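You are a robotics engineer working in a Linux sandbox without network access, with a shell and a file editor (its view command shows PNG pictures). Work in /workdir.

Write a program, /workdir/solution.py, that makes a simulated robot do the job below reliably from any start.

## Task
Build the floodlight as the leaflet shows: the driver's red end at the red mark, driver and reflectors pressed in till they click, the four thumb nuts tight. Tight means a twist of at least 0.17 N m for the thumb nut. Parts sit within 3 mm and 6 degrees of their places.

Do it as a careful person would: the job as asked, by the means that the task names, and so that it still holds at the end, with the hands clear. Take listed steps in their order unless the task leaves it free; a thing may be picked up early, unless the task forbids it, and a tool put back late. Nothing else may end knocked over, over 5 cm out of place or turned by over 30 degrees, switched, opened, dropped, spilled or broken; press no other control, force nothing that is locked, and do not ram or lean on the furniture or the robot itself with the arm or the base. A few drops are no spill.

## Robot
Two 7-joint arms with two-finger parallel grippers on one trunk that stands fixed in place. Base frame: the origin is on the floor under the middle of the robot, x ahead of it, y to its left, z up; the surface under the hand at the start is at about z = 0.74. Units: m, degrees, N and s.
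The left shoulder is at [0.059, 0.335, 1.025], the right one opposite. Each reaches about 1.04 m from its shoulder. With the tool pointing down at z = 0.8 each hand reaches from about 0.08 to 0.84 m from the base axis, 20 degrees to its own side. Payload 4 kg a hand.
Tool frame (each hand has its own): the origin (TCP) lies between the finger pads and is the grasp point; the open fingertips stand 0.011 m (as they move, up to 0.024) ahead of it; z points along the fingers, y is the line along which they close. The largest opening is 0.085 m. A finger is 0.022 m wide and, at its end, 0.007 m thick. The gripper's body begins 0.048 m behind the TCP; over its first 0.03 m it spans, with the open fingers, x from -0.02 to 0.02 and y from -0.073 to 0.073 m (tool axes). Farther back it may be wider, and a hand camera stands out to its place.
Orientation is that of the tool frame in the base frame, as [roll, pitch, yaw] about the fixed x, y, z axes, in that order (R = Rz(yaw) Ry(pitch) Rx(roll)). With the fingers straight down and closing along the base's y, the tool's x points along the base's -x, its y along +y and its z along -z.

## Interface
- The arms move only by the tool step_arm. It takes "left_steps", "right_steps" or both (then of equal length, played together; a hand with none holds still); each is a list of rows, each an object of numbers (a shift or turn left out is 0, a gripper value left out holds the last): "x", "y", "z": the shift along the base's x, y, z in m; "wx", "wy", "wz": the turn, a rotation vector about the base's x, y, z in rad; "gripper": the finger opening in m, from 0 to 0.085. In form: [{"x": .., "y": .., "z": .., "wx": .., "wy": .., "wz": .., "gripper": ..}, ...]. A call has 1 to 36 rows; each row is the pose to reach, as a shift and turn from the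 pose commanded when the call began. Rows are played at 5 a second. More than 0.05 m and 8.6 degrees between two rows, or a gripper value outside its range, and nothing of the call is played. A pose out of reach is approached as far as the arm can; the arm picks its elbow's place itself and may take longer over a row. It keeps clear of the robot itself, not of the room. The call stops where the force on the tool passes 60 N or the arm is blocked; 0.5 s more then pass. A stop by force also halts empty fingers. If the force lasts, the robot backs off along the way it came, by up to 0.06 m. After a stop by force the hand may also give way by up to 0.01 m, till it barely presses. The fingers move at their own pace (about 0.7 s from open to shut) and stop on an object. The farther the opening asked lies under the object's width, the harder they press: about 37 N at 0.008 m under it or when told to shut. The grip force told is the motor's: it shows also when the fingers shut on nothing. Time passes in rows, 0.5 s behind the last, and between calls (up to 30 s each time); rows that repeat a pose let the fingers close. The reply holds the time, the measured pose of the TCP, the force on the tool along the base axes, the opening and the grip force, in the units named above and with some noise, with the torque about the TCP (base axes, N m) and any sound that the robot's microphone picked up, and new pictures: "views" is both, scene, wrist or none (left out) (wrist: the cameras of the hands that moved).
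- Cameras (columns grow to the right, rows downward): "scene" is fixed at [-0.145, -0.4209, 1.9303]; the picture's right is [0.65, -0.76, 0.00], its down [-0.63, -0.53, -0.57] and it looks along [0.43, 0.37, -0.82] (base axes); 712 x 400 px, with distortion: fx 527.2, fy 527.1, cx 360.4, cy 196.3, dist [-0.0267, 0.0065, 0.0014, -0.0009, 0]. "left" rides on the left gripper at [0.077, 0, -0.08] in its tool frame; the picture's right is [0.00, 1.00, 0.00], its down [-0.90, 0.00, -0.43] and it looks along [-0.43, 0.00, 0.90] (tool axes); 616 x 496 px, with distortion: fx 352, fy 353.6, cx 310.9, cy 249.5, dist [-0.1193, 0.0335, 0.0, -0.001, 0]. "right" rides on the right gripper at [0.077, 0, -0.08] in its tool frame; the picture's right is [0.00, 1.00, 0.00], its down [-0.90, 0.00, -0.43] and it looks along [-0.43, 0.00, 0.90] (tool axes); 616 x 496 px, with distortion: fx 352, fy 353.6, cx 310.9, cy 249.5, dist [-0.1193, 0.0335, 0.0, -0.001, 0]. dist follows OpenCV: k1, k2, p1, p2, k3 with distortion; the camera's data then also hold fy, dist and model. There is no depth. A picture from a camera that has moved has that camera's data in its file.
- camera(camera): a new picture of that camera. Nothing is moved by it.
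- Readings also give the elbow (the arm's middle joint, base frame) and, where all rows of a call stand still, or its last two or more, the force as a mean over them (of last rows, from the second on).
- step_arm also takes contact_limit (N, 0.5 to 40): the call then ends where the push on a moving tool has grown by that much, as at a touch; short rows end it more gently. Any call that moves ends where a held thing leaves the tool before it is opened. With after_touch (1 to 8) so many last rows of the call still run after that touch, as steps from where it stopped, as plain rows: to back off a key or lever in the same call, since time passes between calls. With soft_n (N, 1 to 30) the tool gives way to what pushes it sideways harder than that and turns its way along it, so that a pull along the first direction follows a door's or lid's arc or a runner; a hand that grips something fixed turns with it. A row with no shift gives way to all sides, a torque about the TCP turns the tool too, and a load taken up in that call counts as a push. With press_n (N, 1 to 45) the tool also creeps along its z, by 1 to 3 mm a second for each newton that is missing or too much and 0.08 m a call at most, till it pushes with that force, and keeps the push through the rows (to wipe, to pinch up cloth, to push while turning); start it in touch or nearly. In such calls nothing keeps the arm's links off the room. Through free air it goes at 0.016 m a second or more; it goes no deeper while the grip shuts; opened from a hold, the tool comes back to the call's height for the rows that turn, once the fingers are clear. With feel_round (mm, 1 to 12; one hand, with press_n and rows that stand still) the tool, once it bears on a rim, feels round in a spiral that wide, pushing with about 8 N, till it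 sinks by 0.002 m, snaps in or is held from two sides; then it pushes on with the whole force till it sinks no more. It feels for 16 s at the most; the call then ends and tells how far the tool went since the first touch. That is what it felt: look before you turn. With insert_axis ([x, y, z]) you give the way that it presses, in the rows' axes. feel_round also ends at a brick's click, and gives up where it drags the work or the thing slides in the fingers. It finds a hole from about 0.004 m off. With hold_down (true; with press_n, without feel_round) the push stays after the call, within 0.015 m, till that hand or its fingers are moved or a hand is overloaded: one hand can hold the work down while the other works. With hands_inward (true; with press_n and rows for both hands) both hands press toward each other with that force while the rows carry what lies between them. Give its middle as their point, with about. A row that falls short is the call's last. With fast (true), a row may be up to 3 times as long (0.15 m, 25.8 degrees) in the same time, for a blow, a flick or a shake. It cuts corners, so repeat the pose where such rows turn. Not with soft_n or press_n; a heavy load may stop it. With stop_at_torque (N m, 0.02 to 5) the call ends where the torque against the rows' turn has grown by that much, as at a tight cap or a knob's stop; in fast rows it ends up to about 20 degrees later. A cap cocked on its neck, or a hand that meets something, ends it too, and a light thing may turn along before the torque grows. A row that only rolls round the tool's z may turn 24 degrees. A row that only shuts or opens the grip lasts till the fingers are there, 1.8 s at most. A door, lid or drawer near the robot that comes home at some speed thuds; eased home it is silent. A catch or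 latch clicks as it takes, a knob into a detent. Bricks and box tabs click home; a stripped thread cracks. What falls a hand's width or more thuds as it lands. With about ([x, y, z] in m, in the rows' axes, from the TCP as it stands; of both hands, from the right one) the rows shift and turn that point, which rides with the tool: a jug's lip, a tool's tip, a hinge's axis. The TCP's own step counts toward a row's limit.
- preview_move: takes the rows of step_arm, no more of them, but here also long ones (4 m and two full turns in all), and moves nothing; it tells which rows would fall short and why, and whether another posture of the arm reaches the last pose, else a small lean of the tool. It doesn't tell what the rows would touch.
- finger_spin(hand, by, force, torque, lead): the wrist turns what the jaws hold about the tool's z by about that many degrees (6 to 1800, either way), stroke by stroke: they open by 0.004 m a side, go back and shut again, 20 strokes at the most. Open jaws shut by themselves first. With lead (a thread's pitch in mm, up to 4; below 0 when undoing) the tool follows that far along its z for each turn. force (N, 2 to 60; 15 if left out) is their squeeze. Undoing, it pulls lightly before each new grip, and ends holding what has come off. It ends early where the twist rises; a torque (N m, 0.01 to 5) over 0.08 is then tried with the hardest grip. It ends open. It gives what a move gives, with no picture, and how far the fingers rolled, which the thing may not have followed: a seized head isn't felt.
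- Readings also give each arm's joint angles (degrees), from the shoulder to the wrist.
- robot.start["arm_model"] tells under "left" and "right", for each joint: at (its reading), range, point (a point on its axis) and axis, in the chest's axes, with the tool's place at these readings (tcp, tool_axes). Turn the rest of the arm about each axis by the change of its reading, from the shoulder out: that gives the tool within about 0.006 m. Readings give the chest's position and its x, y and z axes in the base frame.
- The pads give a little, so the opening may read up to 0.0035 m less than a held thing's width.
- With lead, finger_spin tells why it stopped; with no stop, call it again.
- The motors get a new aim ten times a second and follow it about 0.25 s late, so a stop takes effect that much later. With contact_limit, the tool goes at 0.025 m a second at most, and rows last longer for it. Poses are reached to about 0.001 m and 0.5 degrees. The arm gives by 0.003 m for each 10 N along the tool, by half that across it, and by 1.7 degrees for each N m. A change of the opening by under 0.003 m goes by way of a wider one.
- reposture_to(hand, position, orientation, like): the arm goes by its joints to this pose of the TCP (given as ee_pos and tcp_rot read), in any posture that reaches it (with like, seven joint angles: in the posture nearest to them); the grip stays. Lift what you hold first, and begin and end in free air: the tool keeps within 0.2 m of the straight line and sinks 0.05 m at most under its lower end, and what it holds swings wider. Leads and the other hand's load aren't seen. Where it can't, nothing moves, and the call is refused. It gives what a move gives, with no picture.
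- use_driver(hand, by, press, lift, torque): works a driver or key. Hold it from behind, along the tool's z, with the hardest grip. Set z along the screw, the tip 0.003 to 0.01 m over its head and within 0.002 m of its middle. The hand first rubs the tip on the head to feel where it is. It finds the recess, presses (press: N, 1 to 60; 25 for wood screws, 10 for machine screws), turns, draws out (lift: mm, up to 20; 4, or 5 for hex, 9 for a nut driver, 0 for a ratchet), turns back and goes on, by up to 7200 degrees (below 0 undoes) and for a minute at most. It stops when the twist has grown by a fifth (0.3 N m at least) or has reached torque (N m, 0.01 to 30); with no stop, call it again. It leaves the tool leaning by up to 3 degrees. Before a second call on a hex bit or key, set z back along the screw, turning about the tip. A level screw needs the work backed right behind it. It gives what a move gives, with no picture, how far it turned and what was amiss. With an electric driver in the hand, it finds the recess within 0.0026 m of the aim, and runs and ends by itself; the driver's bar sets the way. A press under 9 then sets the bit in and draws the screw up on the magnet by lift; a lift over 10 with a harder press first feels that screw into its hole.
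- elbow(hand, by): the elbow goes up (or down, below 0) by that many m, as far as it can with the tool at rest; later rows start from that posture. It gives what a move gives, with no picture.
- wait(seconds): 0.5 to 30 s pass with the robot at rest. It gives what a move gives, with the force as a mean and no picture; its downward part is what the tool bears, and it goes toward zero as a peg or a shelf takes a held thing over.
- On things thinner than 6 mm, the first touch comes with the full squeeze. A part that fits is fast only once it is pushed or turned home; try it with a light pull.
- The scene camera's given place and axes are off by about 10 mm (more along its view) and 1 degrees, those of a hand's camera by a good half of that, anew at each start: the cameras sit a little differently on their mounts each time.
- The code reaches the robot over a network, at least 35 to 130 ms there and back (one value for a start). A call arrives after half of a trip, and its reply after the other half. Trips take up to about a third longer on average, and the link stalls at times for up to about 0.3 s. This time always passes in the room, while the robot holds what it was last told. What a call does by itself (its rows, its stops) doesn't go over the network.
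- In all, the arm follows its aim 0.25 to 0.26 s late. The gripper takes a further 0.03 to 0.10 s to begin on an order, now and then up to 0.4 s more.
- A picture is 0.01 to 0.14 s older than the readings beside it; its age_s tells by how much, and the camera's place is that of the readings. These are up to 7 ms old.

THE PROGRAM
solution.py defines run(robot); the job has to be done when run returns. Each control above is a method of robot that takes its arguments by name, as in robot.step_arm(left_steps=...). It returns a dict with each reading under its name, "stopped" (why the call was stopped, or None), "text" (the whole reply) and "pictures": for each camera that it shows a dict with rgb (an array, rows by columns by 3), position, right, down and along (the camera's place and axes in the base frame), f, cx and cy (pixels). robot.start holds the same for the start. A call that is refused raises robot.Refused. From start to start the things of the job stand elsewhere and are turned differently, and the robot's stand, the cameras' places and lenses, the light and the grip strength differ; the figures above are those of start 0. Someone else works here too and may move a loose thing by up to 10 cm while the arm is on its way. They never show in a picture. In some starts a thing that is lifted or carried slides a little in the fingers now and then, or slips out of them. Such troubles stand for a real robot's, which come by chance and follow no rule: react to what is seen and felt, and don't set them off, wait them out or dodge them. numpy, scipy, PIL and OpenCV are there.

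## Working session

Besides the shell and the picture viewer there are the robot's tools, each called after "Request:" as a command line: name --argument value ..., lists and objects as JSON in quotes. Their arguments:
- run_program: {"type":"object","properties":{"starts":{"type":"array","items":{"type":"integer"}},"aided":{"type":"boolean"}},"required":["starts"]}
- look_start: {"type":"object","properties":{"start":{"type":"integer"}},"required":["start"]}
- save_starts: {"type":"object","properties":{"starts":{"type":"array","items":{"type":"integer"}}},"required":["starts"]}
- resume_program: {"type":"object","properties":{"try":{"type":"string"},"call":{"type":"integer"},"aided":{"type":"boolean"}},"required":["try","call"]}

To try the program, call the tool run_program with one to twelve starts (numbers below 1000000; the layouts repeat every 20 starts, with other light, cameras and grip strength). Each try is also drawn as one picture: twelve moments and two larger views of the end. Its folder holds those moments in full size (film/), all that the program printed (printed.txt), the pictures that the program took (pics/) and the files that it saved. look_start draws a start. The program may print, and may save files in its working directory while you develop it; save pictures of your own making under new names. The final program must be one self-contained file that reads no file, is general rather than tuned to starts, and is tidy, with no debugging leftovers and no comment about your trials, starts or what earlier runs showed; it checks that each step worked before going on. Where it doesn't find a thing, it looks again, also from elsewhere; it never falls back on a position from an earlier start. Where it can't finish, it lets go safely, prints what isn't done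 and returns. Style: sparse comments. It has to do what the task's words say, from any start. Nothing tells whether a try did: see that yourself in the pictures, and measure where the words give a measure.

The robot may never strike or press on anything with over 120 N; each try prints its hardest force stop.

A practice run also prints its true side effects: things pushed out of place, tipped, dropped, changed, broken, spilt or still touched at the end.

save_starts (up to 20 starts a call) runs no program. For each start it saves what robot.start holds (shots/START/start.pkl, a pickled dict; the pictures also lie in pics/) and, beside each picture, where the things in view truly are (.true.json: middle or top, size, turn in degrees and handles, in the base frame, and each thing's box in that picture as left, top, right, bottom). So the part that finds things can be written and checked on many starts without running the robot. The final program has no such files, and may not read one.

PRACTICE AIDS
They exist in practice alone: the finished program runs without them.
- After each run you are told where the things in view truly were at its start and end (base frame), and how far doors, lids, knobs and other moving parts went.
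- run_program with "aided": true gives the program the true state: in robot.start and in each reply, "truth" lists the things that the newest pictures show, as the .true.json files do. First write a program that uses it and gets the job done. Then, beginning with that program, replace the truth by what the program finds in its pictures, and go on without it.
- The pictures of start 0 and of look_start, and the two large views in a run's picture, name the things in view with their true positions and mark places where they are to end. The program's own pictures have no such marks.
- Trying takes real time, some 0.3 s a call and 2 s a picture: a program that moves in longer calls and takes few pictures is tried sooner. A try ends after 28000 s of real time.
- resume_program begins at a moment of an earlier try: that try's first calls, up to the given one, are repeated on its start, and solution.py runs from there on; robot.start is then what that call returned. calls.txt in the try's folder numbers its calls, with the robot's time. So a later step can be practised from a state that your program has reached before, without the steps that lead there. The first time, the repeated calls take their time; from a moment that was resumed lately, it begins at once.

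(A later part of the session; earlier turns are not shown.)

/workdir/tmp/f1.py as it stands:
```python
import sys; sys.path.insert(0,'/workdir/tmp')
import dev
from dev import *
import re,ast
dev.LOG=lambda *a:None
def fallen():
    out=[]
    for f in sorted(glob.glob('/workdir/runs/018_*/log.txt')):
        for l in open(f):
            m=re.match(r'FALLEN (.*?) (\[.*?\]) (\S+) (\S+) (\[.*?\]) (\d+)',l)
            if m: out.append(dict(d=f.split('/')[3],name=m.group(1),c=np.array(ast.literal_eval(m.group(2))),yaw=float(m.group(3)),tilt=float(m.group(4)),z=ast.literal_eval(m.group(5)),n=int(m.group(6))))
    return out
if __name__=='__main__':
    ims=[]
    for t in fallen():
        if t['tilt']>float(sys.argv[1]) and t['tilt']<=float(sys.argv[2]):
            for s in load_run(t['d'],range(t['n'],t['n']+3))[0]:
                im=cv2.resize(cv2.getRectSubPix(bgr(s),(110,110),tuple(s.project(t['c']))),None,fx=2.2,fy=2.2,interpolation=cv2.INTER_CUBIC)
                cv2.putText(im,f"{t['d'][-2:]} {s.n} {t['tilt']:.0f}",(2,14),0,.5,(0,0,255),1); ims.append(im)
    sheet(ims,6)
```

```bash
cd /workdir; cat src/e_arm.py src/f_bench.py
```

```text
# ---------------------------------------------------------------- arms

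class Trouble(Exception):
    """A step did not work out."""


class FellShort(Trouble):
    """An arm did not reach a pose."""


class Arm:
    def __init__(self, robot, side):
        self.robot, self.side, self.sign = robot, side, 1 if side == 'left' else -1
        model = robot.start['arm_model'][side]
        points = np.array(model['point'])
        self.upper, self.fore = upper, fore = norm(points[3] - points[1]), norm(points[5] - points[3])
        self.shoulder = points[1] + robot.start['chest position']
        self.hand_length = norm(points[5] - model['tcp'])
        self.far, self.near = np.sqrt(upper ** 2 + fore ** 2 + 2 * upper * fore * np.cos(np.radians(model['range'][3])))
        self.clicked, self.latched, self.asked_gap, self.bias = False, 0, OPEN, np.zeros(6)
        self.read(robot.start)
        self.mount = inv(self.pose) @ camera_pose(robot.start['pictures'][side])
        self.mount_error = np.eye(4)
        self.balance = colour_balance(robot.start['pictures'][side]['rgb'])
        self.rest = self.facing(self.shoulder[0] + 0.26, self.shoulder[1] + 0.26 * self.sign, TABLE + 0.32, 60)

    def read(self, reply):
        def get(name):
            return reply[f'{self.side}_{name}']
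        turn = Rotation.from_rotvec(self.bias[3:]) * Rotation.from_euler('xyz', get('tcp_rot'), degrees=True)
        self.pose = pose(self.bias[:3] + get('ee_pos'), turn.as_rotvec())
        self.gap, self.squeeze, self.moment = get('finger_gap'), get('gripper_force'), np.array(get('moment'))
        LOG(setattr(self, 'force', np.array(get('ft_force'))))
        self.joints = get('joint angles')
        self.listen(reply['text'])
        return reply

    def listen(self, text):
        """Keeps count of the latches: each snaps as it takes and pops as it lets go."""
        sounds = ' '.join(re.findall(r'heard:.*', text))
        snaps = sounds.count('snap') + sounds.count('click')
        self.clicked |= snaps > 0
        self.latched += snaps - sounds.count('pop')

    def reconcile(self, shots):
        """Takes out the small constant offset between the readings and the camera's data."""
        gaps = np.array([twist(inv(shot.reading) @ shot.tool) for shot in shots])
        model = np.vstack([np.c_[shot.reading[:3, :3].T, np.eye(3)] for shot in shots])
        shift, turn = (np.linalg.lstsq(model, gap.ravel(), rcond=0.15)[0] for gap in (gaps[:, :3], gaps[:, 3:]))
        self.bias, self.mount = np.r_[shift[:3], turn[:3]], pose(shift[3:], turn[3:]) @ self.mount
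        self.wait()

    @property
    def holding(self):
        return self.squeeze > 5 and self.gap > self.asked_gap + 0.002

    def wrist(self, T):
        return T[:3, 3] - self.hand_length * T[:3, 2] - self.shoulder

    def margin(self, T):
        """How far inside the arm's reach, and in front of the trunk, this tool pose lies."""
        wrist = self.wrist(T)
        return min(norm(wrist) - self.near, self.far - norm(wrist), wrist[0] - 0.1)

    def bend(self, T):
        """The angle between forearm and fingers, with the elbow up."""
        wrist = self.wrist(T)
        d = norm(wrist)
        rise = np.arcsin(wrist[2] / d) - np.arccos((self.fore ** 2 + d ** 2 - self.upper ** 2) / (2 * self.fore * d))
        return np.degrees(np.arccos(np.r_[unit(wrist[:2]) * np.cos(rise), np.sin(rise)] @ T[:3, 2]))

    def drawn_in(self, T, margin):
        """The tool pose, moved toward the shoulder if it lies too near the end of the reach."""
        wrist = self.wrist(T)
        excess = norm(wrist[:2]) - np.sqrt((self.far - margin) ** 2 - wrist[2] ** 2)
        return at(*unit(wrist[:2]) * -max(0, excess)) @ T

    def bearing(self, T):
        x, y, _ = self.wrist(T)
        return np.degrees(np.arctan2(y, x))

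    def wind(self, T):
        """How far the wrist is wound up from facing away from the shoulder; 180 is mid-range."""
        return 175 + wrap(self.sign * (yaw_of(T) - self.bearing(T)) - 175)

    def facing(self, x, y, z, wind):
        return at(x, y, z, self.bearing(at(x, y)) + self.sign * wind) @ DOWN

    def path(self, goals, step):
        """Poses on the way through the goals, turning the way round that the wrist allows."""
        start, poses = self.pose, []
        wound = 180 - self.joints[6]
        wound += wrap(self.wind(start) - wound)
        for goal in goals:
            turn, swing = wrap(yaw_of(goal) - yaw_of(start)), self.bearing(goal) - self.bearing(start)
            if abs(turn) > 12 or apart(start, goal) > 0.08:
                turn = self.sign * (self.wind(goal) - wound) + swing
            wound += self.sign * (turn - swing)
            lean0, lean1 = (rotvec(at(yaw=-yaw_of(T)) @ T @ DOWN) for T in (start, goal))
            shift = goal[:3, 3] - start[:3, 3]
            count = int(max(norm(shift * (1, 1, 1.7)) / step, np.hypot(turn, np.degrees(norm(lean1 - lean0))) / 7.5)) + 1
            for u in np.arange(1, count + 1) / count:
                T = at(*(start[:3, 3] + u * shift), yaw_of(start) + u * turn)
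                T = T @ pose(rotvec=lean0 + u * (lean1 - lean0)) @ DOWN
                wrist = self.wrist(T)
                lack = np.sqrt(max(0, (self.near + 0.02) ** 2 - wrist[2] ** 2)) - norm(wrist[:2])
                T[:2, 3] += unit(wrist[:2]) * np.clip(lack, 0, 0.5 * min(u, 1 - u) * norm(shift[:2]))
                poses.append(self.drawn_in(T, 0.005))
            start = goal
        return poses

    def play(self, poses, gripper=None, **options):
        """Runs through the poses; tells whether the arm was stopped."""
        origin, carrying = self.pose, self.holding and gripper is None
        for first in range(0, len(poses), 36):
            part = poses[first:first + 36]
            moves = [np.r_[T[:3, 3] - origin[:3, 3], rotvec(T @ inv(origin))].tolist() for T in part]
            rows = [dict(zip(('x', 'y', 'z', 'wx', 'wy', 'wz'), move)) for move in moves]
            if gripper is not None:
                rows[0]['gripper'] = self.asked_gap = float(np.clip(gripper, 0, OPEN))
            reply = self.read(self.robot.step_arm(**{f'{self.side}_steps': rows}, **options))
            slipped = 'left the tool' in (reply['stopped'] or '')
            if carrying and (slipped or not self.holding):
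                raise Trouble(f'the {self.side} hand lost its part')
            if slipped:  # the late report of a loss that is known already
                return self.play(poses[first:], gripper, **options)
            if reply['stopped']:
                return True
            if 'out of reach' in reply['text']:
                raise FellShort(f'the {self.side} arm fell short of a pose')
            origin = part[-1]
        return False

    def follow(self, poses, gripper=None):
        if self.play(poses + poses[-1:] * 2, gripper):
            raise Trouble(f'the {self.side} arm was stopped on its way')

    def move(self, goal, gripper=None, step=0.04):
        self.follow(self.path([goal], step), gripper)

    def rise(self):
        """Takes the open hand up into free air and sets it upright."""
        with contextlib.suppress(FellShort):
            self.move(at(z=max(0, TABLE + 0.3 - self.pose[2, 3])) @ level(self.pose) @ DOWN, OPEN)
        if self.pose[2, 3] < TABLE + 0.17:
            raise Trouble(f'the {self.side} hand does not get clear of the work')

    def swing(self, goal):
        """Goes through free air by the joints, into the plain posture with the elbow up."""
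        like = [-self.sign * self.bearing(goal), 20, 0, 90, 0, 70, 180 - self.wind(goal)]
        angles = Rotation.from_matrix(goal[:3, :3]).as_euler('xyz', degrees=True)
        try:
            self.read(self.robot.reposture_to(hand=self.side, position=goal[:3, 3].tolist(), orientation=angles.tolist(), like=like))
        except self.robot.Refused:
            LOG('  refused swing')
            self.move(goal)

    def settle(self, goal, within):
        """Works off the joints' friction till the tool stands at the goal."""
        for tries in range(7):
            miss, slack = twist(inv(self.pose) @ goal), within * (1 + tries / 4)
            if norm(miss[:2]) < slack and abs(miss[2]) < 2 * slack and norm(miss[3:]) < 20 * slack:
                return
            miss *= 0.65 if tries else 1
            self.move(self.pose @ pose(miss[:3], miss[3:]), step=0.015)

    def feel(self, goal, limit, step=1.5 * MM):
        """Goes toward the goal till the push has grown by the limit; tells whether it touched."""
        poses = self.path([goal], step)
        return self.play(poses + poses[-1:], contact_limit=limit)

    def press(self, force, **options):
        """Pushes along the fingers till the tool sinks no more."""
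        for _ in range(3):
            height = self.pose[2, 3]
            self.play([self.pose] * 6, press_n=force, **options)
            if options or height - self.pose[2, 3] < 2 * MM:
                break

    def turn(self, degrees, rows, **options):
        """Turns clockwise about the fingers' axis."""
        self.play([self.pose @ at(yaw=degrees * (k + 1) / rows) for k in range(rows)], **options)

    def grip(self, gap):
        self.play([self.pose] * 3, gap)

    def wait(self):
        self.read(self.robot.wait(seconds=1))

    def spin(self, degrees, torque):
        """Screws on what is between the fingers; tells whether the torque was met."""
        reply = self.read(self.robot.finger_spin(hand=self.side, by=degrees, torque=torque, lead=1))
        return 'twist' in (reply['stopped'] or '')

    def turn_firmly(self, torque):
        """Turns on in short steps with the hardest grip, up to the torque; gives the twist reached."""
        self.grip(0)
        twists = []
        for _ in range(10):
            self.turn(3, 3)
            twists.append(-self.moment @ self.pose[:3, 2])
            if len(twists) > 2 and np.mean(twists[-3:]) > torque:
                break
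        LOG('  twists', np.round(twists, 2).tolist(), self.squeeze)
        return np.convolve(twists, (0.5, 0.5), 'valid').max()

    def shoot(self):
        return Shot(self.robot.camera(camera=self.side)['pictures'][self.side], self)

    def viewpoint(self, point, distance, wind, lean=0.0):
        """The tool pose that points the camera at the point."""
        T = at(yaw=self.bearing(at(*point)) + self.sign * wind) @ pose(rotvec=(0, -np.radians(lean), 0)) @ DOWN
        T[:3, 3] = point - apply(T @ self.mount, (0, -0.12 * distance, distance))
        return T


# ---------------------------------------------------------------- the bench

def hand_points(gap):
    """Points on the outside of the hand, in the tool frame."""
    g, tip = gap / MM / 2, fingertip(gap) / MM
    profile = (-3, 0), (0, 0), (3.5, 0), (7, 0), (13, 9), (14.5, 16), (16, 24), (20, 38)
    half = [(x, g + y, tip - z) for x in (-11, -5.5, 0, 5.5, 11) for y, z in profile]
    half += [(x, g + y, tip - z) for x in (-11, 11) for y in (0, 7) for z in (3, 6, 9)]
    half += [(x, y, z) for x in (-20, 20) for y, z in ((70, tip - 62), (15, -48), (45, -48), (15, -65), (50, -65))]
    half += [(102, 15, -85), (80, 15, -72), (80, 45, -140), (-60, 20, -80), (-55, 20, -120), (-40, 15, -180),
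             (-40, 25, -250), (40, 25, -250)]
    return np.array([(x, s * y, z) for x, y, z in half for s in (-1, 1)]) * MM


def patch_areas(mask):
    labels, _ = ndimage.label(mask)
    return np.bincount(labels.ravel())[labels] * mask


class Ground:
    """A map of the bench: its boards, its free places, and what stands there besides the job's things."""

    CORNER, CELL, SIZE, STOREY = np.array([0.1, -0.9]), 0.004, (225, 450), 0.02
    CELLS = np.dstack([*(np.indices(SIZE) * CELL + CORNER[:, None, None]), np.full(SIZE, TABLE)])

    def __init__(self, shots, large_things):
        self.boards = find_boards(shots, large_things)
        self.to_board = np.min([beside(board, self.CELLS) for board in self.boards] + [np.ones(self.SIZE)], 0)
        green = patch_areas(ndimage.binary_opening(self.seen(shots, 'green', 0), iterations=2)) > 400
        corners = cv2.convexHull(np.int32(np.argwhere(green.T)))
        self.top = cv2.fillConvexPoly(np.zeros(self.SIZE, np.uint8), corners, 1) > 0
        known = np.any([beside(t, self.CELLS) < 0.015 + 0.025 * (t.shape.name == HOUSING.name) for t in large_things], 0)
        unknown = self.top & ~green & ~known & (self.to_board > 0.008)
        strange = ndimage.binary_opening(unknown, np.ones((13, 13)))
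        # A wide strange thing is the leaflet, which leans back from its front edge.
        # The others count as 0.1 m high, and a label may stand out from their upper half.
        wide = ndimage.binary_propagation(self.distances(strange) < -0.11, mask=strange)
        heights = np.where(wide, np.minimum(2.2 * self.CELL * np.cumsum(strange, 0), 0.28), 0.1) * strange
        eaves = ndimage.binary_opening(~self.seen(shots, 'ground', 0.075), iterations=2) & (self.distances(strange & ~wide) < 0.06)
        self.to_strange = np.array([self.distances((heights > z) | eaves & (0.05 < z < 0.09)) for z in np.arange(16) * self.STOREY])
        cluttered = patch_areas(ndimage.binary_opening(unknown, iterations=2)) > 220
        self.room = np.minimum(self.distances(cluttered | ~self.top) - 0.035, abs(self.to_board + 0.002) - 0.002)
        self.oddments = []

    def distances(self, mask):
        """How far each cell is from the mask; below 0 inside it."""
        spread = ndimage.distance_transform_edt
        return (spread(~mask) - spread(mask)) * self.CELL if mask.any() else np.ones(self.SIZE)

    def plans(self, shots, height):
        return (shot.plan(self.CORNER, self.CELL, self.SIZE, TABLE + height) for shot in shots)

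    def seen(self, shots, colour, height):
        """The cells at this height through which some shot shows the colour."""
        return np.any([valid & coloured(plan, colour) for plan, valid in self.plans(shots, height)], 0)

    def under(self, points):
        return tuple(np.clip(((points[..., :2] - self.CORNER) / self.CELL).round().astype(int), 0, np.array(self.SIZE) - 1).T)

    def note_oddments(self, shots, things):
        """Notes the small patches that are neither bench, board nor one of the things."""
        votes = np.zeros(self.SIZE)
        for plan, valid in self.plans(shots, 0.016):
            bare = coloured(plan, 'green') | coloured(plan, 'wood') & ~coloured(plan, 'tawny') & (self.to_board < 0.015)
            votes += valid * np.where(bare, -3, 2)
        odd = (votes > 0) & np.all([distance_to(t, self.CELLS) > 0.006 for t in things], 0)
        odd &= ndimage.binary_erosion(self.top, iterations=2) & (self.to_strange[0] > 0.015)
        labels, count = ndimage.label(ndimage.binary_opening(odd, np.ones((2, 2))))
        self.oddments = [self.CELLS[patch].mean(0) + (0, 0, 0.003) for patch in (labels == k + 1 for k in range(count))
                         if 5 < patch.sum() < 300]

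    def free_spots(self, radius, things):
        spots = self.CELLS[::4, ::4][self.room[::4, ::4] > radius + 0.012]
        gaps = [beside(t, spots) for t in things] + [norm(spots - odd, axis=1) for odd in self.oddments]
        return spots[np.min(gaps, 0) > radius + 0.025]

    def off_strange(self, points):
        storeys = np.clip((points[:, 2] - TABLE) // self.STOREY, 0, len(self.to_strange) - 1).astype(int)
        return self.to_strange[(storeys, *self.under(points))].min() - 0.008

    def clearance(self, points):
        over = 3 * (points[:, 2] - TABLE - BOARD.size[2])
        rims = [np.maximum(abs(beside(board, points) + 0.002) - 0.002, over).min() for board in self.boards]
        return min(rims + [self.off_strange(points)])


def distance_to(thing, points):
    """How far the points are from the thing, taken as solid down to the table."""
    local, shape = apply(inv(thing.pose), points), thing.shape
    if thing.overturned:
        return (abs(local - shape.size * (0, 0, 0.5)) - shape.size / 2).max(-1)
    if not shape.turns:
        return np.maximum(norm(local[..., :2], axis=-1) - shape.radius, local[..., 2] - shape.size[2])
    boxes, local = np.vstack([shape.boxes, shape.bulk]), local[..., None, :]
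    return np.maximum((boxes[:, 0] - local)[..., :2].max(-1), (local - boxes[:, 1]).max(-1)).min(-1)


def beside(thing, points):
    """How far the points are from the thing's outline, seen from above."""
    return (abs(apply(inv(level(thing.pose)), points)[..., :2]) - thing.shape.size[:2] / 2).max(-1)


def joined(whole, part, seat):
    """The whole's shape with the part built in at its seat."""
    edges = part.edges.copy()
    edges[:, :3], edges[:, 3:6] = apply(seat, edges[:, :3]), edges[:, 3:6] @ seat[:3, :3].T
    shape = copy.copy(whole)
    covered = blocked(np.array([0, 0, 10.0]), apply(inv(seat), whole.edges[:, :3]), part.boxes + np.outer((-1, 1), (MM, MM, 0)))
    shape.edges = np.vstack([whole.edges[~covered], edges])
    shape.boxes = np.vstack([whole.boxes, part.boxes + seat[:3, 3]])
    shape.bulk = np.vstack([whole.bulk, part.bulk + seat[:3, 3]])
    if part is COVER:
        shape.paint = [(colour, apply(seat, points)) for colour, points in part.paint]
    return shape
```

```bash
cd /workdir/tmp; cat m1.py | head -60; cat ../src/d_search.py
```

```text
import sys; sys.path.insert(0,'/workdir/tmp')
from f7 import *
def draw(b,z=3):
    g=b.ground; im=np.zeros((*Ground.SIZE,3),np.uint8); im[g.top]=(60,90,60); h=(g.to_strange<0).sum(0); im[h>0]=(100+10*h[h>0])[:,None]; im[abs(g.to_board)<.003]=(0,140,255)
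    im=cv2.resize(im,None,fx=z,fy=z,interpolation=cv2.INTER_NEAREST)
    px=lambda p:((np.asarray(p)[...,:2]-Ground.CORNER)/Ground.CELL*z+z/2)[...,::-1].astype(np.int32)
    for t in b.things():
        cv2.polylines(im,[cv2.convexHull(px(apply(t.pose,hull_points(t.shape))).copy())],True,(0,0,255),1)
    for o in getattr(g,'oddments',[]): cv2.circle(im,tuple(px(o).tolist()),5,(255,0,255),1)
    for p in g.free_spots(.028,b.things()): cv2.circle(im,tuple(px(p).tolist()),1,(0,255,0),-1)
    return im[::-1,::-1]
if __name__=='__main__':
    b=bench('/workdir/runs/022_start36/state452.txt',16); t=[t for t in b.loose if t.shape is MODULE][0]; st=STEPS[1]
    for turn in (0,90,180,270):
        T=t.pose@at(yaw=turn)@st.holds[0]; P=apply(T,hand_points(st.opening)); print(turn,round(yaw_of(T)),b.ground.clearance(P),distance_to(b.housing,P).min(),[b.strain(a,T,st.opening,[t]) for a in b.arms])
    sheet([draw(bench('/workdir/runs/022_start36/state52.txt',16))[100:],draw(b)[100:]],1)
# ---------------------------------------------------------------- finding things

def direction_field(plan, valid):
    """Edge directions as complex numbers of doubled angle and a length of at most 1."""
    slope = (cv2.Sobel(plan, cv2.CV_32F, 0, 1) + 1j * cv2.Sobel(plan, cv2.CV_32F, 1, 0)) / 8
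    return (slope ** 2).sum(2) / ((abs(slope) ** 2).sum(2) + 40) * ndimage.binary_erosion(valid, iterations=2)


def scan(shots, shape, near, radius, lift):
    """Slides the shape's outline and colours over each shot; gives the hits as (score, shot, pose)."""
    cell = float(np.clip(shape.radius / 25, 1.4 * MM, 3 * MM))
    half = np.full(2, radius + shape.radius + 0.01) if near is not None else np.array([0.27, 0.35])
    size = tuple(fft.next_fast_len(int(2 * h / cell)) for h in half)
    base = lift + (TABLE + shape.lies if near is None else near[2, 3])
    flat = shape.edges[shape.edges[:, 5] == 0]
    high = flat[:, 2] > flat[:, 2].min() + 0.01
    layers = [(None, rows[:, :3], -(rows[:, 3] + 1j * rows[:, 4]) ** 2 / len(flat))
              for rows in (flat[high], flat[~high]) if len(rows) > len(flat) / 4]
    layers += [(colour, points, np.full(len(points), 0.4 / len(points) / len(shape.paint))) for colour, points in shape.paint]
    corners, spectra = [], []
    for shot in shots:
        eye, ahead = shot.pose[:3, 3], shot.pose[:3, :3] @ (0, -0.17, 1)
        middle = (eye + ahead * (base - eye[2]) / ahead[2]) if near is None else near[:3, 3]
        corners.append(middle[:2] - np.array(size) * cell / 2)
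        plans = [shot.plan(corners[-1], cell, size, base + points[:, 2].mean()) for _, points, _ in layers]
        spectra.append([fft.fft2((coloured(plan, colour) & valid if colour else direction_field(plan, valid)).astype(np.complex64))
                        for (plan, valid), (colour, _, _) in zip(plans, layers)])
    best, best_yaw = np.zeros((2, len(shots), *size), np.float32)
    for yaw in np.arange(0, 360 / shape.turns, np.degrees(2.6 * cell / shape.radius)) if shape.turns else [0]:
        kernels = []
        for colour, points, values in layers:
            kernel = np.zeros(size, np.complex64)
            cells = np.round(apply(at(yaw=yaw), points)[:, :2] / cell).astype(int)
            np.add.at(kernel, tuple(cells.T), values * (1 if colour else np.exp(2j * np.radians(yaw))))
            kernels.append(fft.fft2(kernel).conj())
        for k, spectrum in enumerate(spectra):
            score = fft.ifft2(sum(s * kernel for s, kernel in zip(spectrum, kernels))).real
            best_yaw[k][score > best[k]] = yaw
            best[k] = np.maximum(best[k], score)
    hits = []
    for shot, corner, score, yaws in zip(shots, corners, best, best_yaw):
        peaks = (score == ndimage.maximum_filter(score, int(shape.radius / cell))) & (score > 0.4)
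        for i, j in np.argwhere(peaks):
            where = at(*(corner + cell * np.array([i, j])), base, float(yaws[i, j]))
            if near is None or apart(where, near) < radius:
                hits.append((float(score[i, j]), shot, where))
    return hits


def best_fit(shots, thing, guesses, freedom, reaches, others=()):
    """Fits the thing from each guess and keeps the pose that matches most edge points."""
    results = []
    for guess in guesses:
        thing.pose = guess
        results.append((*adjust(shots, [thing], freedom, reaches, others)[0], thing.pose))
    share, points, thing.pose = max(results, key=lambda r: r[0] * r[1])
    return share, points


def leanings(where, degrees, count=6):
    return [where] + [where @ pose(rotvec=np.radians(degrees) * np.array([np.cos(a), np.sin(a), 0]))
                      for a in np.arange(count) * 2 * np.pi / count]


def polish(shots, thing, others):
    """Shakes a fit loose from neighbouring edges and shadows till it gains no more."""
    nudges = [at(*shift) for shift in np.vstack([np.zeros(3), np.eye(3), -np.eye(3)]) * 3 * MM]
    for side, rise in itertools.product(np.vstack([np.eye(3)[:2], -np.eye(3)[:2]]), (-6 * MM, 6 * MM)):
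        hinge = at(*side * thing.shape.size / 2)
        nudges.append(hinge @ pose(rotvec=np.cross(side, (0, 0, rise)) / abs(side @ thing.shape.size)) @ inv(hinge))
    before, share = -1, 0
    while share > before + 0.02:
        before = share
        share, points = best_fit(shots, thing, [thing.pose @ T for T in nudges], (4, 4, 4, 8, 8, 4), (2, 1.5, 1, 1, 0.7), others)
    return share, points


def triangulate(shots, thing, eye, others):
    """Finds how far along its line of sight the thing lies; it may rest on something."""
    first, freedom = thing.pose, (3, 3, 6, 1, 1, 3)
    if best_fit(shots, thing, [first], freedom, (2, 2, 1), others)[0] < 0.55 and len(shots) > 1:
        ray = eye - first[:3, 3]
        heights = np.arange(TABLE - 0.008, TABLE + 0.07, 0.005) - first[2, 3]
        best_fit(shots, thing, [first] + [at(*ray * h / ray[2]) @ first for h in heights], freedom, (2, 1), others)


def find(shots, shape, count, others=(), near=None, radius=0.02, credible=lambda thing: True):
    """Up to count things of this shape that are not among the others already."""
    found, tried = [], []
    # A large outline matches only at about its true height.
    lifts = np.arange(-16, 41 if near is None and shape.lies else 17, 8) * MM if shape.large else [0]
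    hits = [hit for lift in lifts for hit in scan(shots, shape, near, radius, lift)]
    for score, shot, where in sorted(hits, key=lambda hit: -hit[0]):
        taken = found + [o for o in others if o.shape is shape]
        if any(apart(where, t.pose) < 0.7 * shape.size[1] for t in taken) or sum(apart(where, T) < 0.01 for T in tried) > 2:
            continue
        tried.append(where)
        thing = Thing(shape, where)
        share, points = best_fit([shot], thing, [where], (8, 8, 8, 1, 1, 6), (3, 3, 2, 2, 1, 1), others)
        if shape in (COVER, SEAL) and share < 0.8:
            share, points = best_fit([shot], thing, leanings(thing.pose, 8), (8, 8, 8, 4, 4, 6), (4, 3, 3, 2, 2, 1, 1), others)
        painted = paint_match(shot, thing, others) > 0.4 or min(share, score) > 0.78
        if share > 0.5 and points > min(0.25 * len(shape.edges), 150) and painted:
            triangulate([s for s in shots if s.arm is shot.arm], thing, shot.pose[:3, 3], others)
            if credible(thing):
                found.append(thing)
        LOG('   cand', shape.name, round(score, 2), shot.n, thing.pose[:3, 3] * 1000, round(share, 2), points, round(paint_match(shot, thing, others), 2), thing in found)
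        if len(found) == count or len(tried) > 6 * count + 6:
            break
    return found


def find_boards(shots, others):
    boards = []
    for score, _, where in sorted(scan(shots, BOARD, None, 0, 0), key=lambda hit: -hit[0]):
        if score > 0.75 and all(apart(where, b.pose) > 0.2 for b in boards):
            board = Thing(BOARD, where)
            if best_fit(shots, board, [where], (8, 8, 0.1, 0.03, 0.03, 3), (6, 4, 3, 2, 2), others)[0] > 0.5 or score > 0.9:
                boards.append(board)
    return boards


def scan_fallen(shot, shape, spots):
    """Tries each of the shape's resting poses at some close-set spots; gives the likeliest poses."""
    middle = spots.mean(0)
    slide = np.float32(shot.project(spots) - shot.project(middle))
    soft = cv2.GaussianBlur(shot.rgb, (0, 0), 0.2 / norm(shot.pose[:3, 3] - middle))
    field = direction_field(soft, np.ones(soft.shape[:2]))
    field = np.float32(np.dstack([field.imag, field.real]))
    masks = {colour: np.float32(coloured(soft, colour)) for colour, _ in shape.paint + shape.fallen.paint}
    hits = {}
    for (k, rest), yaw in itertools.product(enumerate(shape.rests), np.arange(0, 360, np.degrees(0.004 / shape.radius))):
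        thing = Thing(shape, at(*middle, yaw) @ rest)
        _, uv, normal, _ = visible_edges(shot, thing, ())
        marks = [(colour, shot.project(apply(thing.pose, points[in_sight(shot, thing, points, ())][::2])))
                 for colour, points in thing.looks.paint]
        if len(uv) > 20 and all(len(points) for _, points in marks):
            doubled = np.float32(np.c_[2 * normal.prod(1), normal[:, 1] ** 2 - normal[:, 0] ** 2])
            score = np.einsum('knc,kc->n', sample(field, np.float32(uv)[:, None] + slide), doubled) / len(uv)
            score += np.min([sample(masks[colour], np.float32(points)[:, None] + slide).mean(0) for colour, points in marks], 0) / 2
            if k not in hits or score.max() > hits[k][0]:
                hits[k] = score.max(), at(*spots[score.argmax()], yaw) @ rest
    return [where for _, where in sorted(hits.values(), key=lambda hit: -hit[0])[:4]]


def best_views(shots, thing, others):
    top = apply(inv(thing.pose), [thing.pose[:3, 3] + (0, 0, 0.045)])
    views = [s for s in shots if len(in_sight(s, thing, top, others)) and s.inside(s.project(thing.pose[:3, 3]))]
    return sorted(views, key=lambda s: norm((s.pose[:3, 3] - thing.pose[:3, 3]) * (2, 2, 1)))[:5]


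def likeness(shots, thing, guesses, others):
    """Fits the thing freely and rates how well its edges and colours match; a clear match gives about 1."""
    share, points = best_fit(shots, thing, guesses, (4, 4, 4, 8, 8, 6), (2.5, 2, 1.5, 1, 1, 0.7), others)
    if thing.foot < TABLE - 0.006 or any(o.shape is thing.shape and norm(o.middle - thing.middle) < 0.015
                                         for o in others if o is not thing):
        return 0
    views = max(len(shots), 2)
    shown = min(1, points / (0.2 * views * len(thing.looks.edges)))
    return share * shown + sum(paint_match(shot, thing, others) for shot in shots) / (3 * views)


def find_fallen(shots, shape, centre, others):
    """Yields (likeness, thing) for the likeliest resting poses near the centre."""
    steps = np.arange(-0.03, 0.03, 2 * MM)
    spots = centre + list(itertools.product(steps, steps, [0]))
    spots = spots[np.all([distance_to(o, spots + (0, 0, 0.014)) > 0.007 for o in others], 0)]
    views = best_views(shots, Thing(shape, at(*centre)), others) if len(spots) else []
    for shot in views:
        if coloured(sample(shot.rgb, shot.project(2 * spots - centre)), shape.fallen.paint[0][0]).any():
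            for where in scan_fallen(shot, shape, spots):
                thing, ray = Thing(shape, where), shot.pose[:3, 3] - where[:3, 3]
                guesses = [at(*ray * height * MM / ray[2]) @ where for height in (-4, 2, 9, 16)]
                yield likeness(views, thing, guesses, others), thing


def fit_in_fingers(shot, shape, in_hand):
    """Fits a part at the fingertips, given about where it is in the tool frame; gives (share, pose).

    A larger slip is believed only where it matches clearly better than a smaller one.
    """
    thing, guess = Thing(HELD_CUP if shape is CUP else shape, None), shot.tool @ in_hand
    slips = [shot.tool @ pose((x, 0, z), (0, a, 0)) @ in_hand
             for x in (0, -0.005, 0.005) for z in (0, -0.005, 0.005) for a in (0, -0.2, 0.2)]
    fine, wide = (1, 1, 0.7, 0.5), (2, 1.5, 1, 0.7, 0.5)
    if shape.turns:
        stages = [([guess], (1, 0.5, 0.5, 0.3, 0.5, 0.5), fine, 0.8), ([guess], (3, 1, 3, 0.5, 4, 1.5), wide, 0.8)]
    else:  # a round part rolls between the fingers, and one shot tells its distance poorly
        rolled = [shot.tool @ at(x * MM) @ in_hand for x in (0, -2, 2)]
        stages = [([guess], (1, 0.5, 0.1, 0.2, 0.2, 0.1), fine, 0.6),
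                  (rolled, (2, 1, 0.1, 0.2, 0.2, 0.1), wide, 0.48 if shape is CUP else 0.72)]
    best = -1, guess
    for guesses, freedom, reaches, enough in stages + [(slips, (4, 1, 4, 0.5, 8, 2), (3, *wide), 0)]:
        share, _ = best_fit([shot], thing, guesses, freedom, reaches)
        LOG('     stage', round(share, 2), twist(inv(guess) @ thing.pose) * 1000)
        if share > best[0] + 0.06:
            best = share, thing.pose
        if best[0] > enough and norm(best[1][:3, 3] - guess[:3, 3]) < 2.3 * MM:
            break
    return best


def calibrate(arm, shots, anchors):
    """Finds how the hand camera really sits, from shots of the same things from all sides; tells whether it could."""
    sightings = []
    for k, anchor in enumerate(anchors):
        marks = anchor.shape.edges[::len(anchor.shape.edges) // 6, :3]
        near = at(*anchor.pose[:2, 3], TABLE + anchor.shape.lies)
        for shot in shots:
            for seen in find([shot], anchor.shape, 1, near=near, radius=0.035):
                turn = yaw_of(anchor.pose) - yaw_of(seen.pose)
                same_way = at(yaw=turn - wrap(turn, 360 / anchor.shape.turns))
                sightings.append((k, marks, shot, shot.project(apply(seen.pose @ same_way, marks))))
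    if len({id(s[2]) for s in sightings}) < 4:
        return False
    scale = np.tile(np.repeat([6 * MM, 0.012], 3), len(anchors) + 1)

    def corrections(x):
        return [pose(s[:3], s[3:]) for s in (x * scale).reshape(-1, 6)]

    def misses(x):
        *shifts, error = corrections(x)
        return np.concatenate([x] + [(s.pixels(apply(inv(s.given @ error) @ anchors[k].pose @ shifts[k], marks)) - uv).ravel()
                                     for k, marks, s, uv in sightings])

    *shifts, arm.mount_error = corrections(optimize.least_squares(misses, 0 * scale, loss='soft_l1').x)
    for anchor, shift in zip(anchors, shifts):
        anchor.pose = anchor.pose @ shift
    LOG('init', arm.side, len(sightings), twist(arm.mount_error) * 1000)
    matches = adjust(shots, anchors, (5, 5, 5, 0.3, 0.3, 3), (2, 1, 1), anchors, [arm])
    LOG('fine', arm.side, len(sightings), twist(arm.mount_error) * 1000, [round(m[0], 2) for m in matches])
    return max(matches)[0] > 0.65
```

```bash
cd /workdir; cat src/b_shapes.py; cat runs/037_start91/printed.txt
```

```text
# ---------------------------------------------------------------- shapes (mm)

# An edge's tone weighs R, G, B so that the sum rises toward the inside of its outline.
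ANY, LIGHT, DARK = (0, 0, 0), (0.58, 0.58, 0.58), (-0.58, -0.58, -0.58)
RED, BLUE, YELLOW = (1, -0.6, -0.4), (-1, -0.3, 0.6), (0.6, 0.5, -1)


def edge(points, tangents, tone, bulge=0.0, ridge=False):
    rest = np.tile([*tone, bulge * MM, ridge, 0], (len(points), 1))
    return np.c_[points * MM, np.broadcast_to(tangents, points.shape), rest]


def line(a, b, tone=ANY, step=3.0, bulge=0.0):
    a, b = np.array(a, float), np.array(b, float)
    length = norm(b - a)
    s = np.linspace(1.5, length - 1.5, max(2, round(length / step)))
    return edge(a + np.outer(s, unit(b - a)), unit(b - a), tone, bulge)


def outline(corners, z, tone=ANY, step=3.0):
    return np.vstack([line((*a, z), (*b, z), tone, step) for a, b in zip(corners, corners[1:] + corners[:1])])


def rect(x, y, z, w, h, tone=ANY, step=3.0):
    return outline([(x + i * w / 2, y + j * h / 2) for i, j in ((-1, -1), (1, -1), (1, 1), (-1, 1))], z, tone, step)


def ring(x, y, z, r, tone=ANY, count=24, ridge=False, arc=(0, 360)):
    a = np.radians(np.interp(np.arange(count) + 0.5, (0, count), arc))
    c, s = np.cos(a), np.sin(a)
    return edge(np.c_[x + r * c, y + r * s, z + 0 * a], np.c_[-s, c, 0 * a], tone, ridge=ridge)


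def rod(a, b, r, tone=ANY, step=1.5):
    return np.vstack([line(a, b, tone, step, r), line(b, a, tone, step, r)])


def cage(w, d, h):
    posts = [line((i * w / 2, j * d / 2, 0), (i * w / 2, j * d / 2, h)) for i, j in CORNERS]
    return np.vstack([rect(0, 0, 0, w, d), rect(0, 0, h, w, d), *posts])


def slab(edges, thickness):
    """Marks a top outline as a plate's: where its side shows, the lower edge counts instead."""
    edges[:, 11] = thickness * MM
    return edges


def flipped(edges):
    edges[:, 3:6] *= -1
    return edges


def box(x, y, w, h, z0, z1):
    return [(x - w / 2, y - h / 2, z0), (x + w / 2, y + h / 2, z1)]


class Shape:
    """Edges, sight-blocking boxes and colours of a part; the origin is the middle of its underside.

    turns: how many ways round it fits (0 if round). lies: its usual height over the table.
    bulk: further boxes that the hand has to keep off.
    """

    def __init__(self, name, size, edges, boxes=(), paint=(), turns=0, lies=0, bulk=()):
        self.name, self.size, self.turns, self.lies = name, np.array(size) * MM, turns, lies * MM
        self.paint = [(colour, rows[:, :3]) for colour, rows in paint]
        self.edges = np.vstack(edges)
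        self.boxes, self.bulk = (np.array(b, float).reshape(-1, 2, 3) * MM for b in (boxes, bulk))
        self.radius = norm(self.size[:2]) / 2 if turns else self.size[0] / 2
        self.large, self.fallen, self.rests = self.radius > 0.06, self, [at()]

    def may_lie(self, tilts, ways=(0,), **looks):
        """Adds the poses that it may take after a fall, and how it looks when overturned."""
        if looks:
            self.fallen = Shape(self.name, self.size / MM, **looks)
        for tilt, way in itertools.product(tilts, ways):
            T = pose(rotvec=(0, np.radians(tilt), 0)) @ at(z=-self.size[2] / 2, yaw=way)
            self.rests.append(at(z=-apply(T, self.fallen.edges[:, :3])[:, 2].min()) @ T)


def hull_points(shape):
    if not shape.turns:
        return shape.fallen.edges[shape.fallen.edges[:, 9] == 0, :3][::3]
    return np.array(list(itertools.product((-0.5, 0, 0.5), (-0.5, 0, 0.5), (0, 1)))) * shape.size


CORNERS = ((1, 1), (-1, -1), (-1, 1), (1, -1))
STUDS = [(86 * i, 61 * j) for i, j in CORNERS]
PADS = [(x, -22) for x in (-50, 0, 50)]
FLOOR, RIM, STUD_TOP, CRADLE_Y = 17.5, 45.5, 63.5, 36.0


def frame_boxes(height):
    return ([box(0, 61 * s, 190, 18, 0, height) for s in (-1, 1)]
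            + [box(86 * s, 0, 18, 140, 0, height) for s in (-1, 1)])


def round_boxes(d, z0, z1):
    return [box(0, 0, d * a, d * b, z0, z1) for a, b in ((1, 0.4), (0.87, 0.68), (0.68, 0.87), (0.4, 1))]


HOUSING = Shape(
    'housing', (190, 140, RIM),
    [rect(0, 0, RIM, 189.5, 139.5, step=4),
     outline([(91.5, -52.5), (91.5, 52.5), (77.5, 52.5), (77.5, 66.5), (-77.5, 66.5), (-77.5, 52.5), (-91.5, 52.5),
              (-91.5, -52.5), (-77.5, -52.5), (-77.5, -66.5), (77.5, -66.5), (77.5, -52.5)], RIM, DARK, 4),
     rect(62.5, CRADLE_Y, FLOOR + 0.6, 15.2, 28.2, RED, 2),
     *[rect(x, y, FLOOR + 0.3, 38, 38, LIGHT) for x, y in PADS],
     *[rect(x, CRADLE_Y, FLOOR + 0.3, 8, 12) for x in (-30, -15, 15, 30)],
     *[rod((x, y, RIM + 4), (x, y, STUD_TOP), 2.9) for x, y in STUDS]],
    [*[box(0, 68.25 * s, 190, 3.5, 0, RIM) for s in (-1, 1)],
     *[box(93.25 * s, 0, 3.5, 140, 0, RIM) for s in (-1, 1)],
     *[box(86.25 * i, 61.25 * j, 17.5, 17.5, 0, RIM) for i, j in CORNERS],
     *[box(50 * s, CRADLE_Y, 4, 32, FLOOR, FLOOR + 10) for s in (-1, 1)]],
    [('red', rect(63.5, CRADLE_Y, FLOOR, 7, 20)), ('grey', rect(0, 0, RIM, 180, 130, step=10))], 1, 0,
    [box(0, 0, 190, 140, 0, FLOOR), box(0, 84, 206, 28, 0, 40), *[box(99 * s, 28, 8, 84, 0, 40) for s in (-1, 1)],
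     *[box(x, y, 6, 6, 0, STUD_TOP) for x, y in STUDS],
     *[box(45 * i, CRADLE_Y + 15 * j, 14, 3, 0, FLOOR + 10) for i, j in CORNERS],
     *[box(x + 14.5 * s, y + 14.5 * s, 5, 5, 0, FLOOR + 9) for x, y in PADS for s in (-1, 1)]])
DRIVER = Shape(
    'driver', (96, 26, 24),
    [rect(-9, 0, 24, 66, 19.8, BLUE), rect(40, 0, 23.4, 16, 26, RED, 2), rect(-8, 0, 23.4, 80, 25.8)],
    [box(0, 0, 96, 26, 0, 24)], [('blue', rect(-9, 0, 24, 61, 16)), ('red', rect(40, 0, 24, 8, 16))], 1, 4)
MODULE = Shape(
    'LED module', (40, 40, 8),
    [slab(rect(0, 0, 8, 40, 40), 8), ring(0, 0, 11, 8.25, YELLOW, 32),
     *[ring(14.5 * s, 14.5 * s, 7.9, 2.7, DARK, 14) for s in (-1, 1)]],
    [box(0, 0, 40, 40, 0, 8)], [('yellow', ring(0, 0, 11, 5)), ('warm', ring(0, 0, 8, 15))], 2, 14)
CUP = Shape(
    'reflector', (42, 42, 19),
    [ring(0, 0, 19, 20.4, LIGHT, 72, ridge=True), ring(0, 0, 3, 10.8, count=16)],
    round_boxes(38, 14, 18), [('grey', ring(0, 0, 17, 17))], 0, 3)
HELD_CUP = Shape(  # what the hand's own camera shows of it
    'reflector', (42, 42, 19),
    [ring(0, 0, z, r, count=count, arc=arc) for z, r, count, arc in (
        (19, 19, 22, (135, 225)), (19, 20.55, 22, (-60, 60)), (0, 13.05, 12, (145, 215)),
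        (1.5, 10.85, 28, (-110, 110)), (15, 21, 8, (110, 145)), (15, 21, 8, (215, 250)))])
NUT = Shape(
    'thumb nut', (25, 25, 16),
    [ring(0, 0, 16, 5, YELLOW), ring(0, 0, 15.8, 3.4, DARK, 16), ring(0, 0, 15, 12.15, count=36)],
    round_boxes(23, 4, 14), [('brass', ring(0, 0, 16, 4.2)), ('dark', ring(0, 0, 16, 9.5))], 0, 3)
SEAL = Shape(
    'seal frame', (190, 140, 5),
    [slab(rect(0, 0, 5, 190, 140, step=4), 5), slab(flipped(rect(0, 0, 5, 154, 104, step=4)), 5),
     *[ring(x, y, 5, 3.75, count=14) for x, y in STUDS]],
    frame_boxes(5), [('dark', rect(0, 0, 5, 172, 122, step=8)), ('ground', rect(0, 0, 5, 130, 80, step=8))], 2, 18)
COVER = Shape(
    'cover', (190, 140, 6),
    [slab(rect(0, 0, 6, 189.6, 139.6, step=4), 6), flipped(rect(0, 0, 5.8, 154, 104, YELLOW, 4)),
     *[ring(x, y, 6, 3.7, DARK, 14) for x, y in STUDS], slab(rect(0, 0, 40, 46, 14), 9)],
    frame_boxes(6), [('yellow', rect(0, 0, 6, 172, 122, step=8))], 2, 16,
    [box(0, 0, 180, 10, 0, 32), box(0, 0, 90, 130, 0, 28), box(0, 0, 46, 14, 0, 41)])
BOARD = Shape(
    'board', (330, 220, 10), [slab(rect(0, 0, 10, 330, 220, RED, 8), 10)],
    [box(0, 108 * s, 330, 4, 0, 10) for s in (-1, 1)] + [box(163 * s, 0, 4, 220, 0, 10) for s in (-1, 1)],
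    [('wood', rect(0, 0, 6, 310, 200, step=16)), ('green', rect(0, 0, 0, 350, 240, step=16))], 2)

DRIVER.may_lie(
    (90, 180, 270), (90,), boxes=[box(0, 0, 96, 26, 0, 23.4)],
    edges=[cage(96, 26, 23.4), rect(-9, 0, 24, 66, 19.8, BLUE),
           *[line((32, 13 * i, 11.7 + 11.7 * j), (32, 13 * j, 11.7 - 11.7 * i)) for i, j in CORNERS]],
    paint=[(colour, np.vstack([line((a, y, z), (b, y, z)) for y, z in ((13, 12), (-13, 12), (5, 0), (-5, 0))]))
           for colour, a, b in (('red', 33, 47), ('grey', -45, 29))])
DRIVER.may_lie((20, 160), (0, 90, 180, 270))
MODULE.may_lie(
    (22, 162), (0, 45, 90, 135), boxes=[box(0, 0, 40, 40, 0, 8)],
    edges=[cage(40, 40, 8), ring(0, 0, 11, 8.25, YELLOW),
           *[ring(14.5 * s, 14.5 * s, z, 2.7, count=12) for s in (-1, 1) for z in (0, 8)]],
    paint=[('tawny', np.vstack([ring(0, 0, 0, 5), rect(0, 0, 4, 40, 40, step=8)])),
           ('tawny', np.vstack([ring(0, 0, 0, 9.5), ring(0, 0, 8, 15)]))])
MODULE.may_lie((90, 180), (0, 90))
CUP.may_lie(
    (25, 62, 100, 155, 180), boxes=round_boxes(24, 0.3, 7) + round_boxes(31, 7, 13) + round_boxes(38, 13, 18.7),
    edges=[ring(0, 0, 19, 20.5, count=48), ring(0, 0, 15, 21), ring(0, 0, 0, 13.3, count=32), ring(0, 0, 0.3, 10.7)],
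    paint=[('grey', np.vstack([ring(0, 0, 19, 16), ring(0, 0, 8, 17), ring(0, 0, 15, 21)]))])
NUT.may_lie(
    (25, 90, 155, 180), boxes=round_boxes(13.5, 0.2, 4.5) + round_boxes(22.5, 4.7, 15.7),
    edges=[ring(0, 0, 15.3, 12), ring(0, 0, 4.5, 12.1), ring(0, 0, 4.4, 7.5), ring(0, 0, 0, 7.5), ring(0, 0, 0, 3.4, count=12),
           ring(0, 0, 16, 5, count=12), rod((0, 0, 4.5), (0, 0, 15), 12.3, step=1), rod((0, 0, 0), (0, 0, 4.5), 7.5)],
    paint=[('tawny', np.vstack([ring(0, 0, 0, 5.5), ring(0, 0, 2.2, 7.5)])),
           ('dark', np.vstack([ring(0, 0, z, r) for z, r in ((4.6, 10), (8, 12), (12, 12), (16, 9))]))])


Looking again: the left hand lost its part.
A thumb nut is tight at 0.23 N m.
Looking again: the right hand lost its part.
Looking again: the left arm fell short of a pose.
A thumb nut is tight at 0.24 N m.
Looking again: the right hand lost its part.
A thumb nut is tight at 0.26 N m.
Looking again: the fingers met something beside the thumb nut.
Looking again: the fingers met something beside the thumb nut.
Looking again: the fingers met something beside the thumb nut.
Looking again: the left arm fell short of a pose.
Looking again: the left arm fell short of a pose.
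Looking again: the left arm fell short of a pose.
Looking again: the left arm fell short of a pose.
Looking again: the left arm fell short of a pose.
Looking again: the left arm fell short of a pose.
Looking again: the left arm fell short of a pose.
Looking again: the left arm fell short of a pose.
Looking again: the left arm fell short of a pose.
Stopped: the thumb nut could not be fitted.
Stopped: the left arm fell short of a pose.
Not done: thumb nut.
```

```bash
cd /workdir; ls runs/037_start91 | head -20; ls runs/037_start91/pics | tail -60 | grep png | tr '\n' ' '; tail -70 runs/037_start91/calls.txt | cut -c1-150; cat tmp/f7.py | head -40; cat tmp/mv.py
```

```text
calls.txt
film
film.png
pics
printed.txt
solution.py
879_right.png 882_right.png 895_right.png 897_right.png 899_right.png 901_right.png 903_right.png 907_left.png 909_left.png 913_left.png 920_left.png 922_left.png 924_left.png 928_left.png 938_left.png 941_left.png 948_left.png 964_left.png 970_right.png 977_right.png 979_right.png 981_right.png 983_right.png 985_right.png 987_right.png 991_left.png 993_left.png 995_left.png 997_left.png 999_left.png 965 2644.3 s reposture_to
966 2644.3 s camera
967 2646.8 s reposture_to
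968 2646.9 s camera
969 2649.3 s reposture_to
970 2649.4 s camera
971 2651.3 s reposture_to
972 2651.3 s camera
973 2653.6 s reposture_to
974 2653.7 s camera
975 2657.5 s step_arm
976 2658.7 s step_arm
977 2661.7 s reposture_to
978 2661.7 s camera
979 2664.0 s reposture_to
980 2664.1 s camera
981 2666.8 s reposture_to
982 2666.9 s camera
983 2669.4 s reposture_to
984 2669.5 s camera
985 2671.4 s reposture_to
986 2671.5 s camera
987 2674.0 s reposture_to
988 2674.1 s camera
989 2686.3 s step_arm
990 2686.4 s camera
991 2690.0 s step_arm
992 2690.1 s camera
993 2694.5 s step_arm
994 2694.6 s camera
995 2698.9 s step_arm
996 2699.0 s camera
997 2705.2 s step_arm
998 2705.3 s camera
999 2717.2 s step_arm
1000 2717.3 s camera
1001 2721.7 s step_arm
1002 2721.7 s camera
1003 2726.1 s step_arm
1004 2726.2 s camera
1005 2730.6 s step_arm
1006 2730.6 s camera
1007 2736.8 s step_arm
1008 2736.9 s camera
1009 2753.7 s step_arm
1010 2757.7 s step_arm
1011 2758.8 s step_arm
1012 2758.9 s camera
1013 2762.8 s step_arm
1014 2764.4 s wait
1015 2766.6 s step_arm
1016 2769.1 s step_arm
1017 2771.1 s step_arm
1018 2772.7 s wait
1019 2773.8 s step_arm
1020 2775.4 s wait
1021 2776.6 s step_arm
1022 2778.1 s wait
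1023 2779.3 s step_arm
1024 2780.9 s wait
1025 2782.2 s step_arm
1026 2783.8 s wait
1027 2785.2 s step_arm
1028 2786.7 s wait
1029 2787.9 s step_arm
1030 2789.5 s wait
1031 2790.4 s step_arm
1032 2792.0 s wait
1033 2793.6 s step_arm
1034 2794.5 s step_arm
import sys,time; sys.path.insert(0,'/workdir/tmp')
from f1 import *
import base64,zlib
dev.CALLS=lambda b:''
def bench(state,start=1):
    class R: pass
    R.start=pickle.load(open(f'/workdir/shots/{start}/start.pkl','rb'))
    b=Builder(R); st=pickle.loads(zlib.decompress(base64.b64decode(open(state).read())))
    unpack=lambda k:[Thing(globals()[n],p) for n,p in st.get(k,[])]
    b.housing=Thing(HOUSING,st['H']); b.loose=unpack('loose'); b.uneven=unpack('uneven'); b.blemishes=st.get('blemishes',[])
    for n,seat in st['built']:
        t=Thing(globals()[n],st['H']@seat); t.seat=seat; b.built.append(t); b.housing.shape=joined(b.housing.shape,t.shape,seat)
    b.ground=Ground.__new__(Ground); b.ground.__dict__={k:v.astype(float) for k,v in st['ground'].items()}; b.ground.boards=unpack('boards')
    if 'top' in st['ground']: b.ground.top=b.ground.top>0
    return b
import sys,pickle,cv2,numpy as np
out=sys.argv[1]; cols=int(sys.argv[2]); sc=float(sys.argv[3]); ims=[]
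for f in sys.argv[4:]:
    im=pickle.load(open(f,'rb'))['rgb'][:,:,::-1].copy() if f.endswith('pkl') else cv2.imread(f)
    im=cv2.resize(im,None,fx=sc,fy=sc,interpolation=cv2.INTER_CUBIC if sc>1 else cv2.INTER_AREA)
    if ims and im.shape!=ims[0].shape: im=cv2.resize(im,ims[0].shape[1::-1])
    cv2.putText(im,f.split('/')[-1],(5,15),0,0.5,(0,0,255),1)
    ims.append(im)
while len(ims)%cols: ims.append(ims[0]*0)
cv2.imwrite(out,np.vstack([np.hstack(ims[k:k+cols]) for k in range(0,len(ims),cols)]))
```

```bash
cd /workdir; P=runs/037_start91/pics; ls $P | grep png | sort -n | tail -22 | tr '\n' ' '; python3 tmp/mv.py tmp/a.png 3 0.8 $(ls $P | grep png | sort -n | tail -6 | sed "s#^#$P/#")
```

```text
1028_right.png 1030_right.png 1032_right.png 1034_right.png 1036_right.png 1040_left.png 1042_left.png 1044_left.png 1046_left.png 1048_left.png 1050_left.png 1052_left.png 1054_left.png 1056_left.png 1058_left.png 1060_left.png 1062_left.png 1064_left.png 1066_left.png 1068_left.png 1070_left.png 1075_left.png 
```

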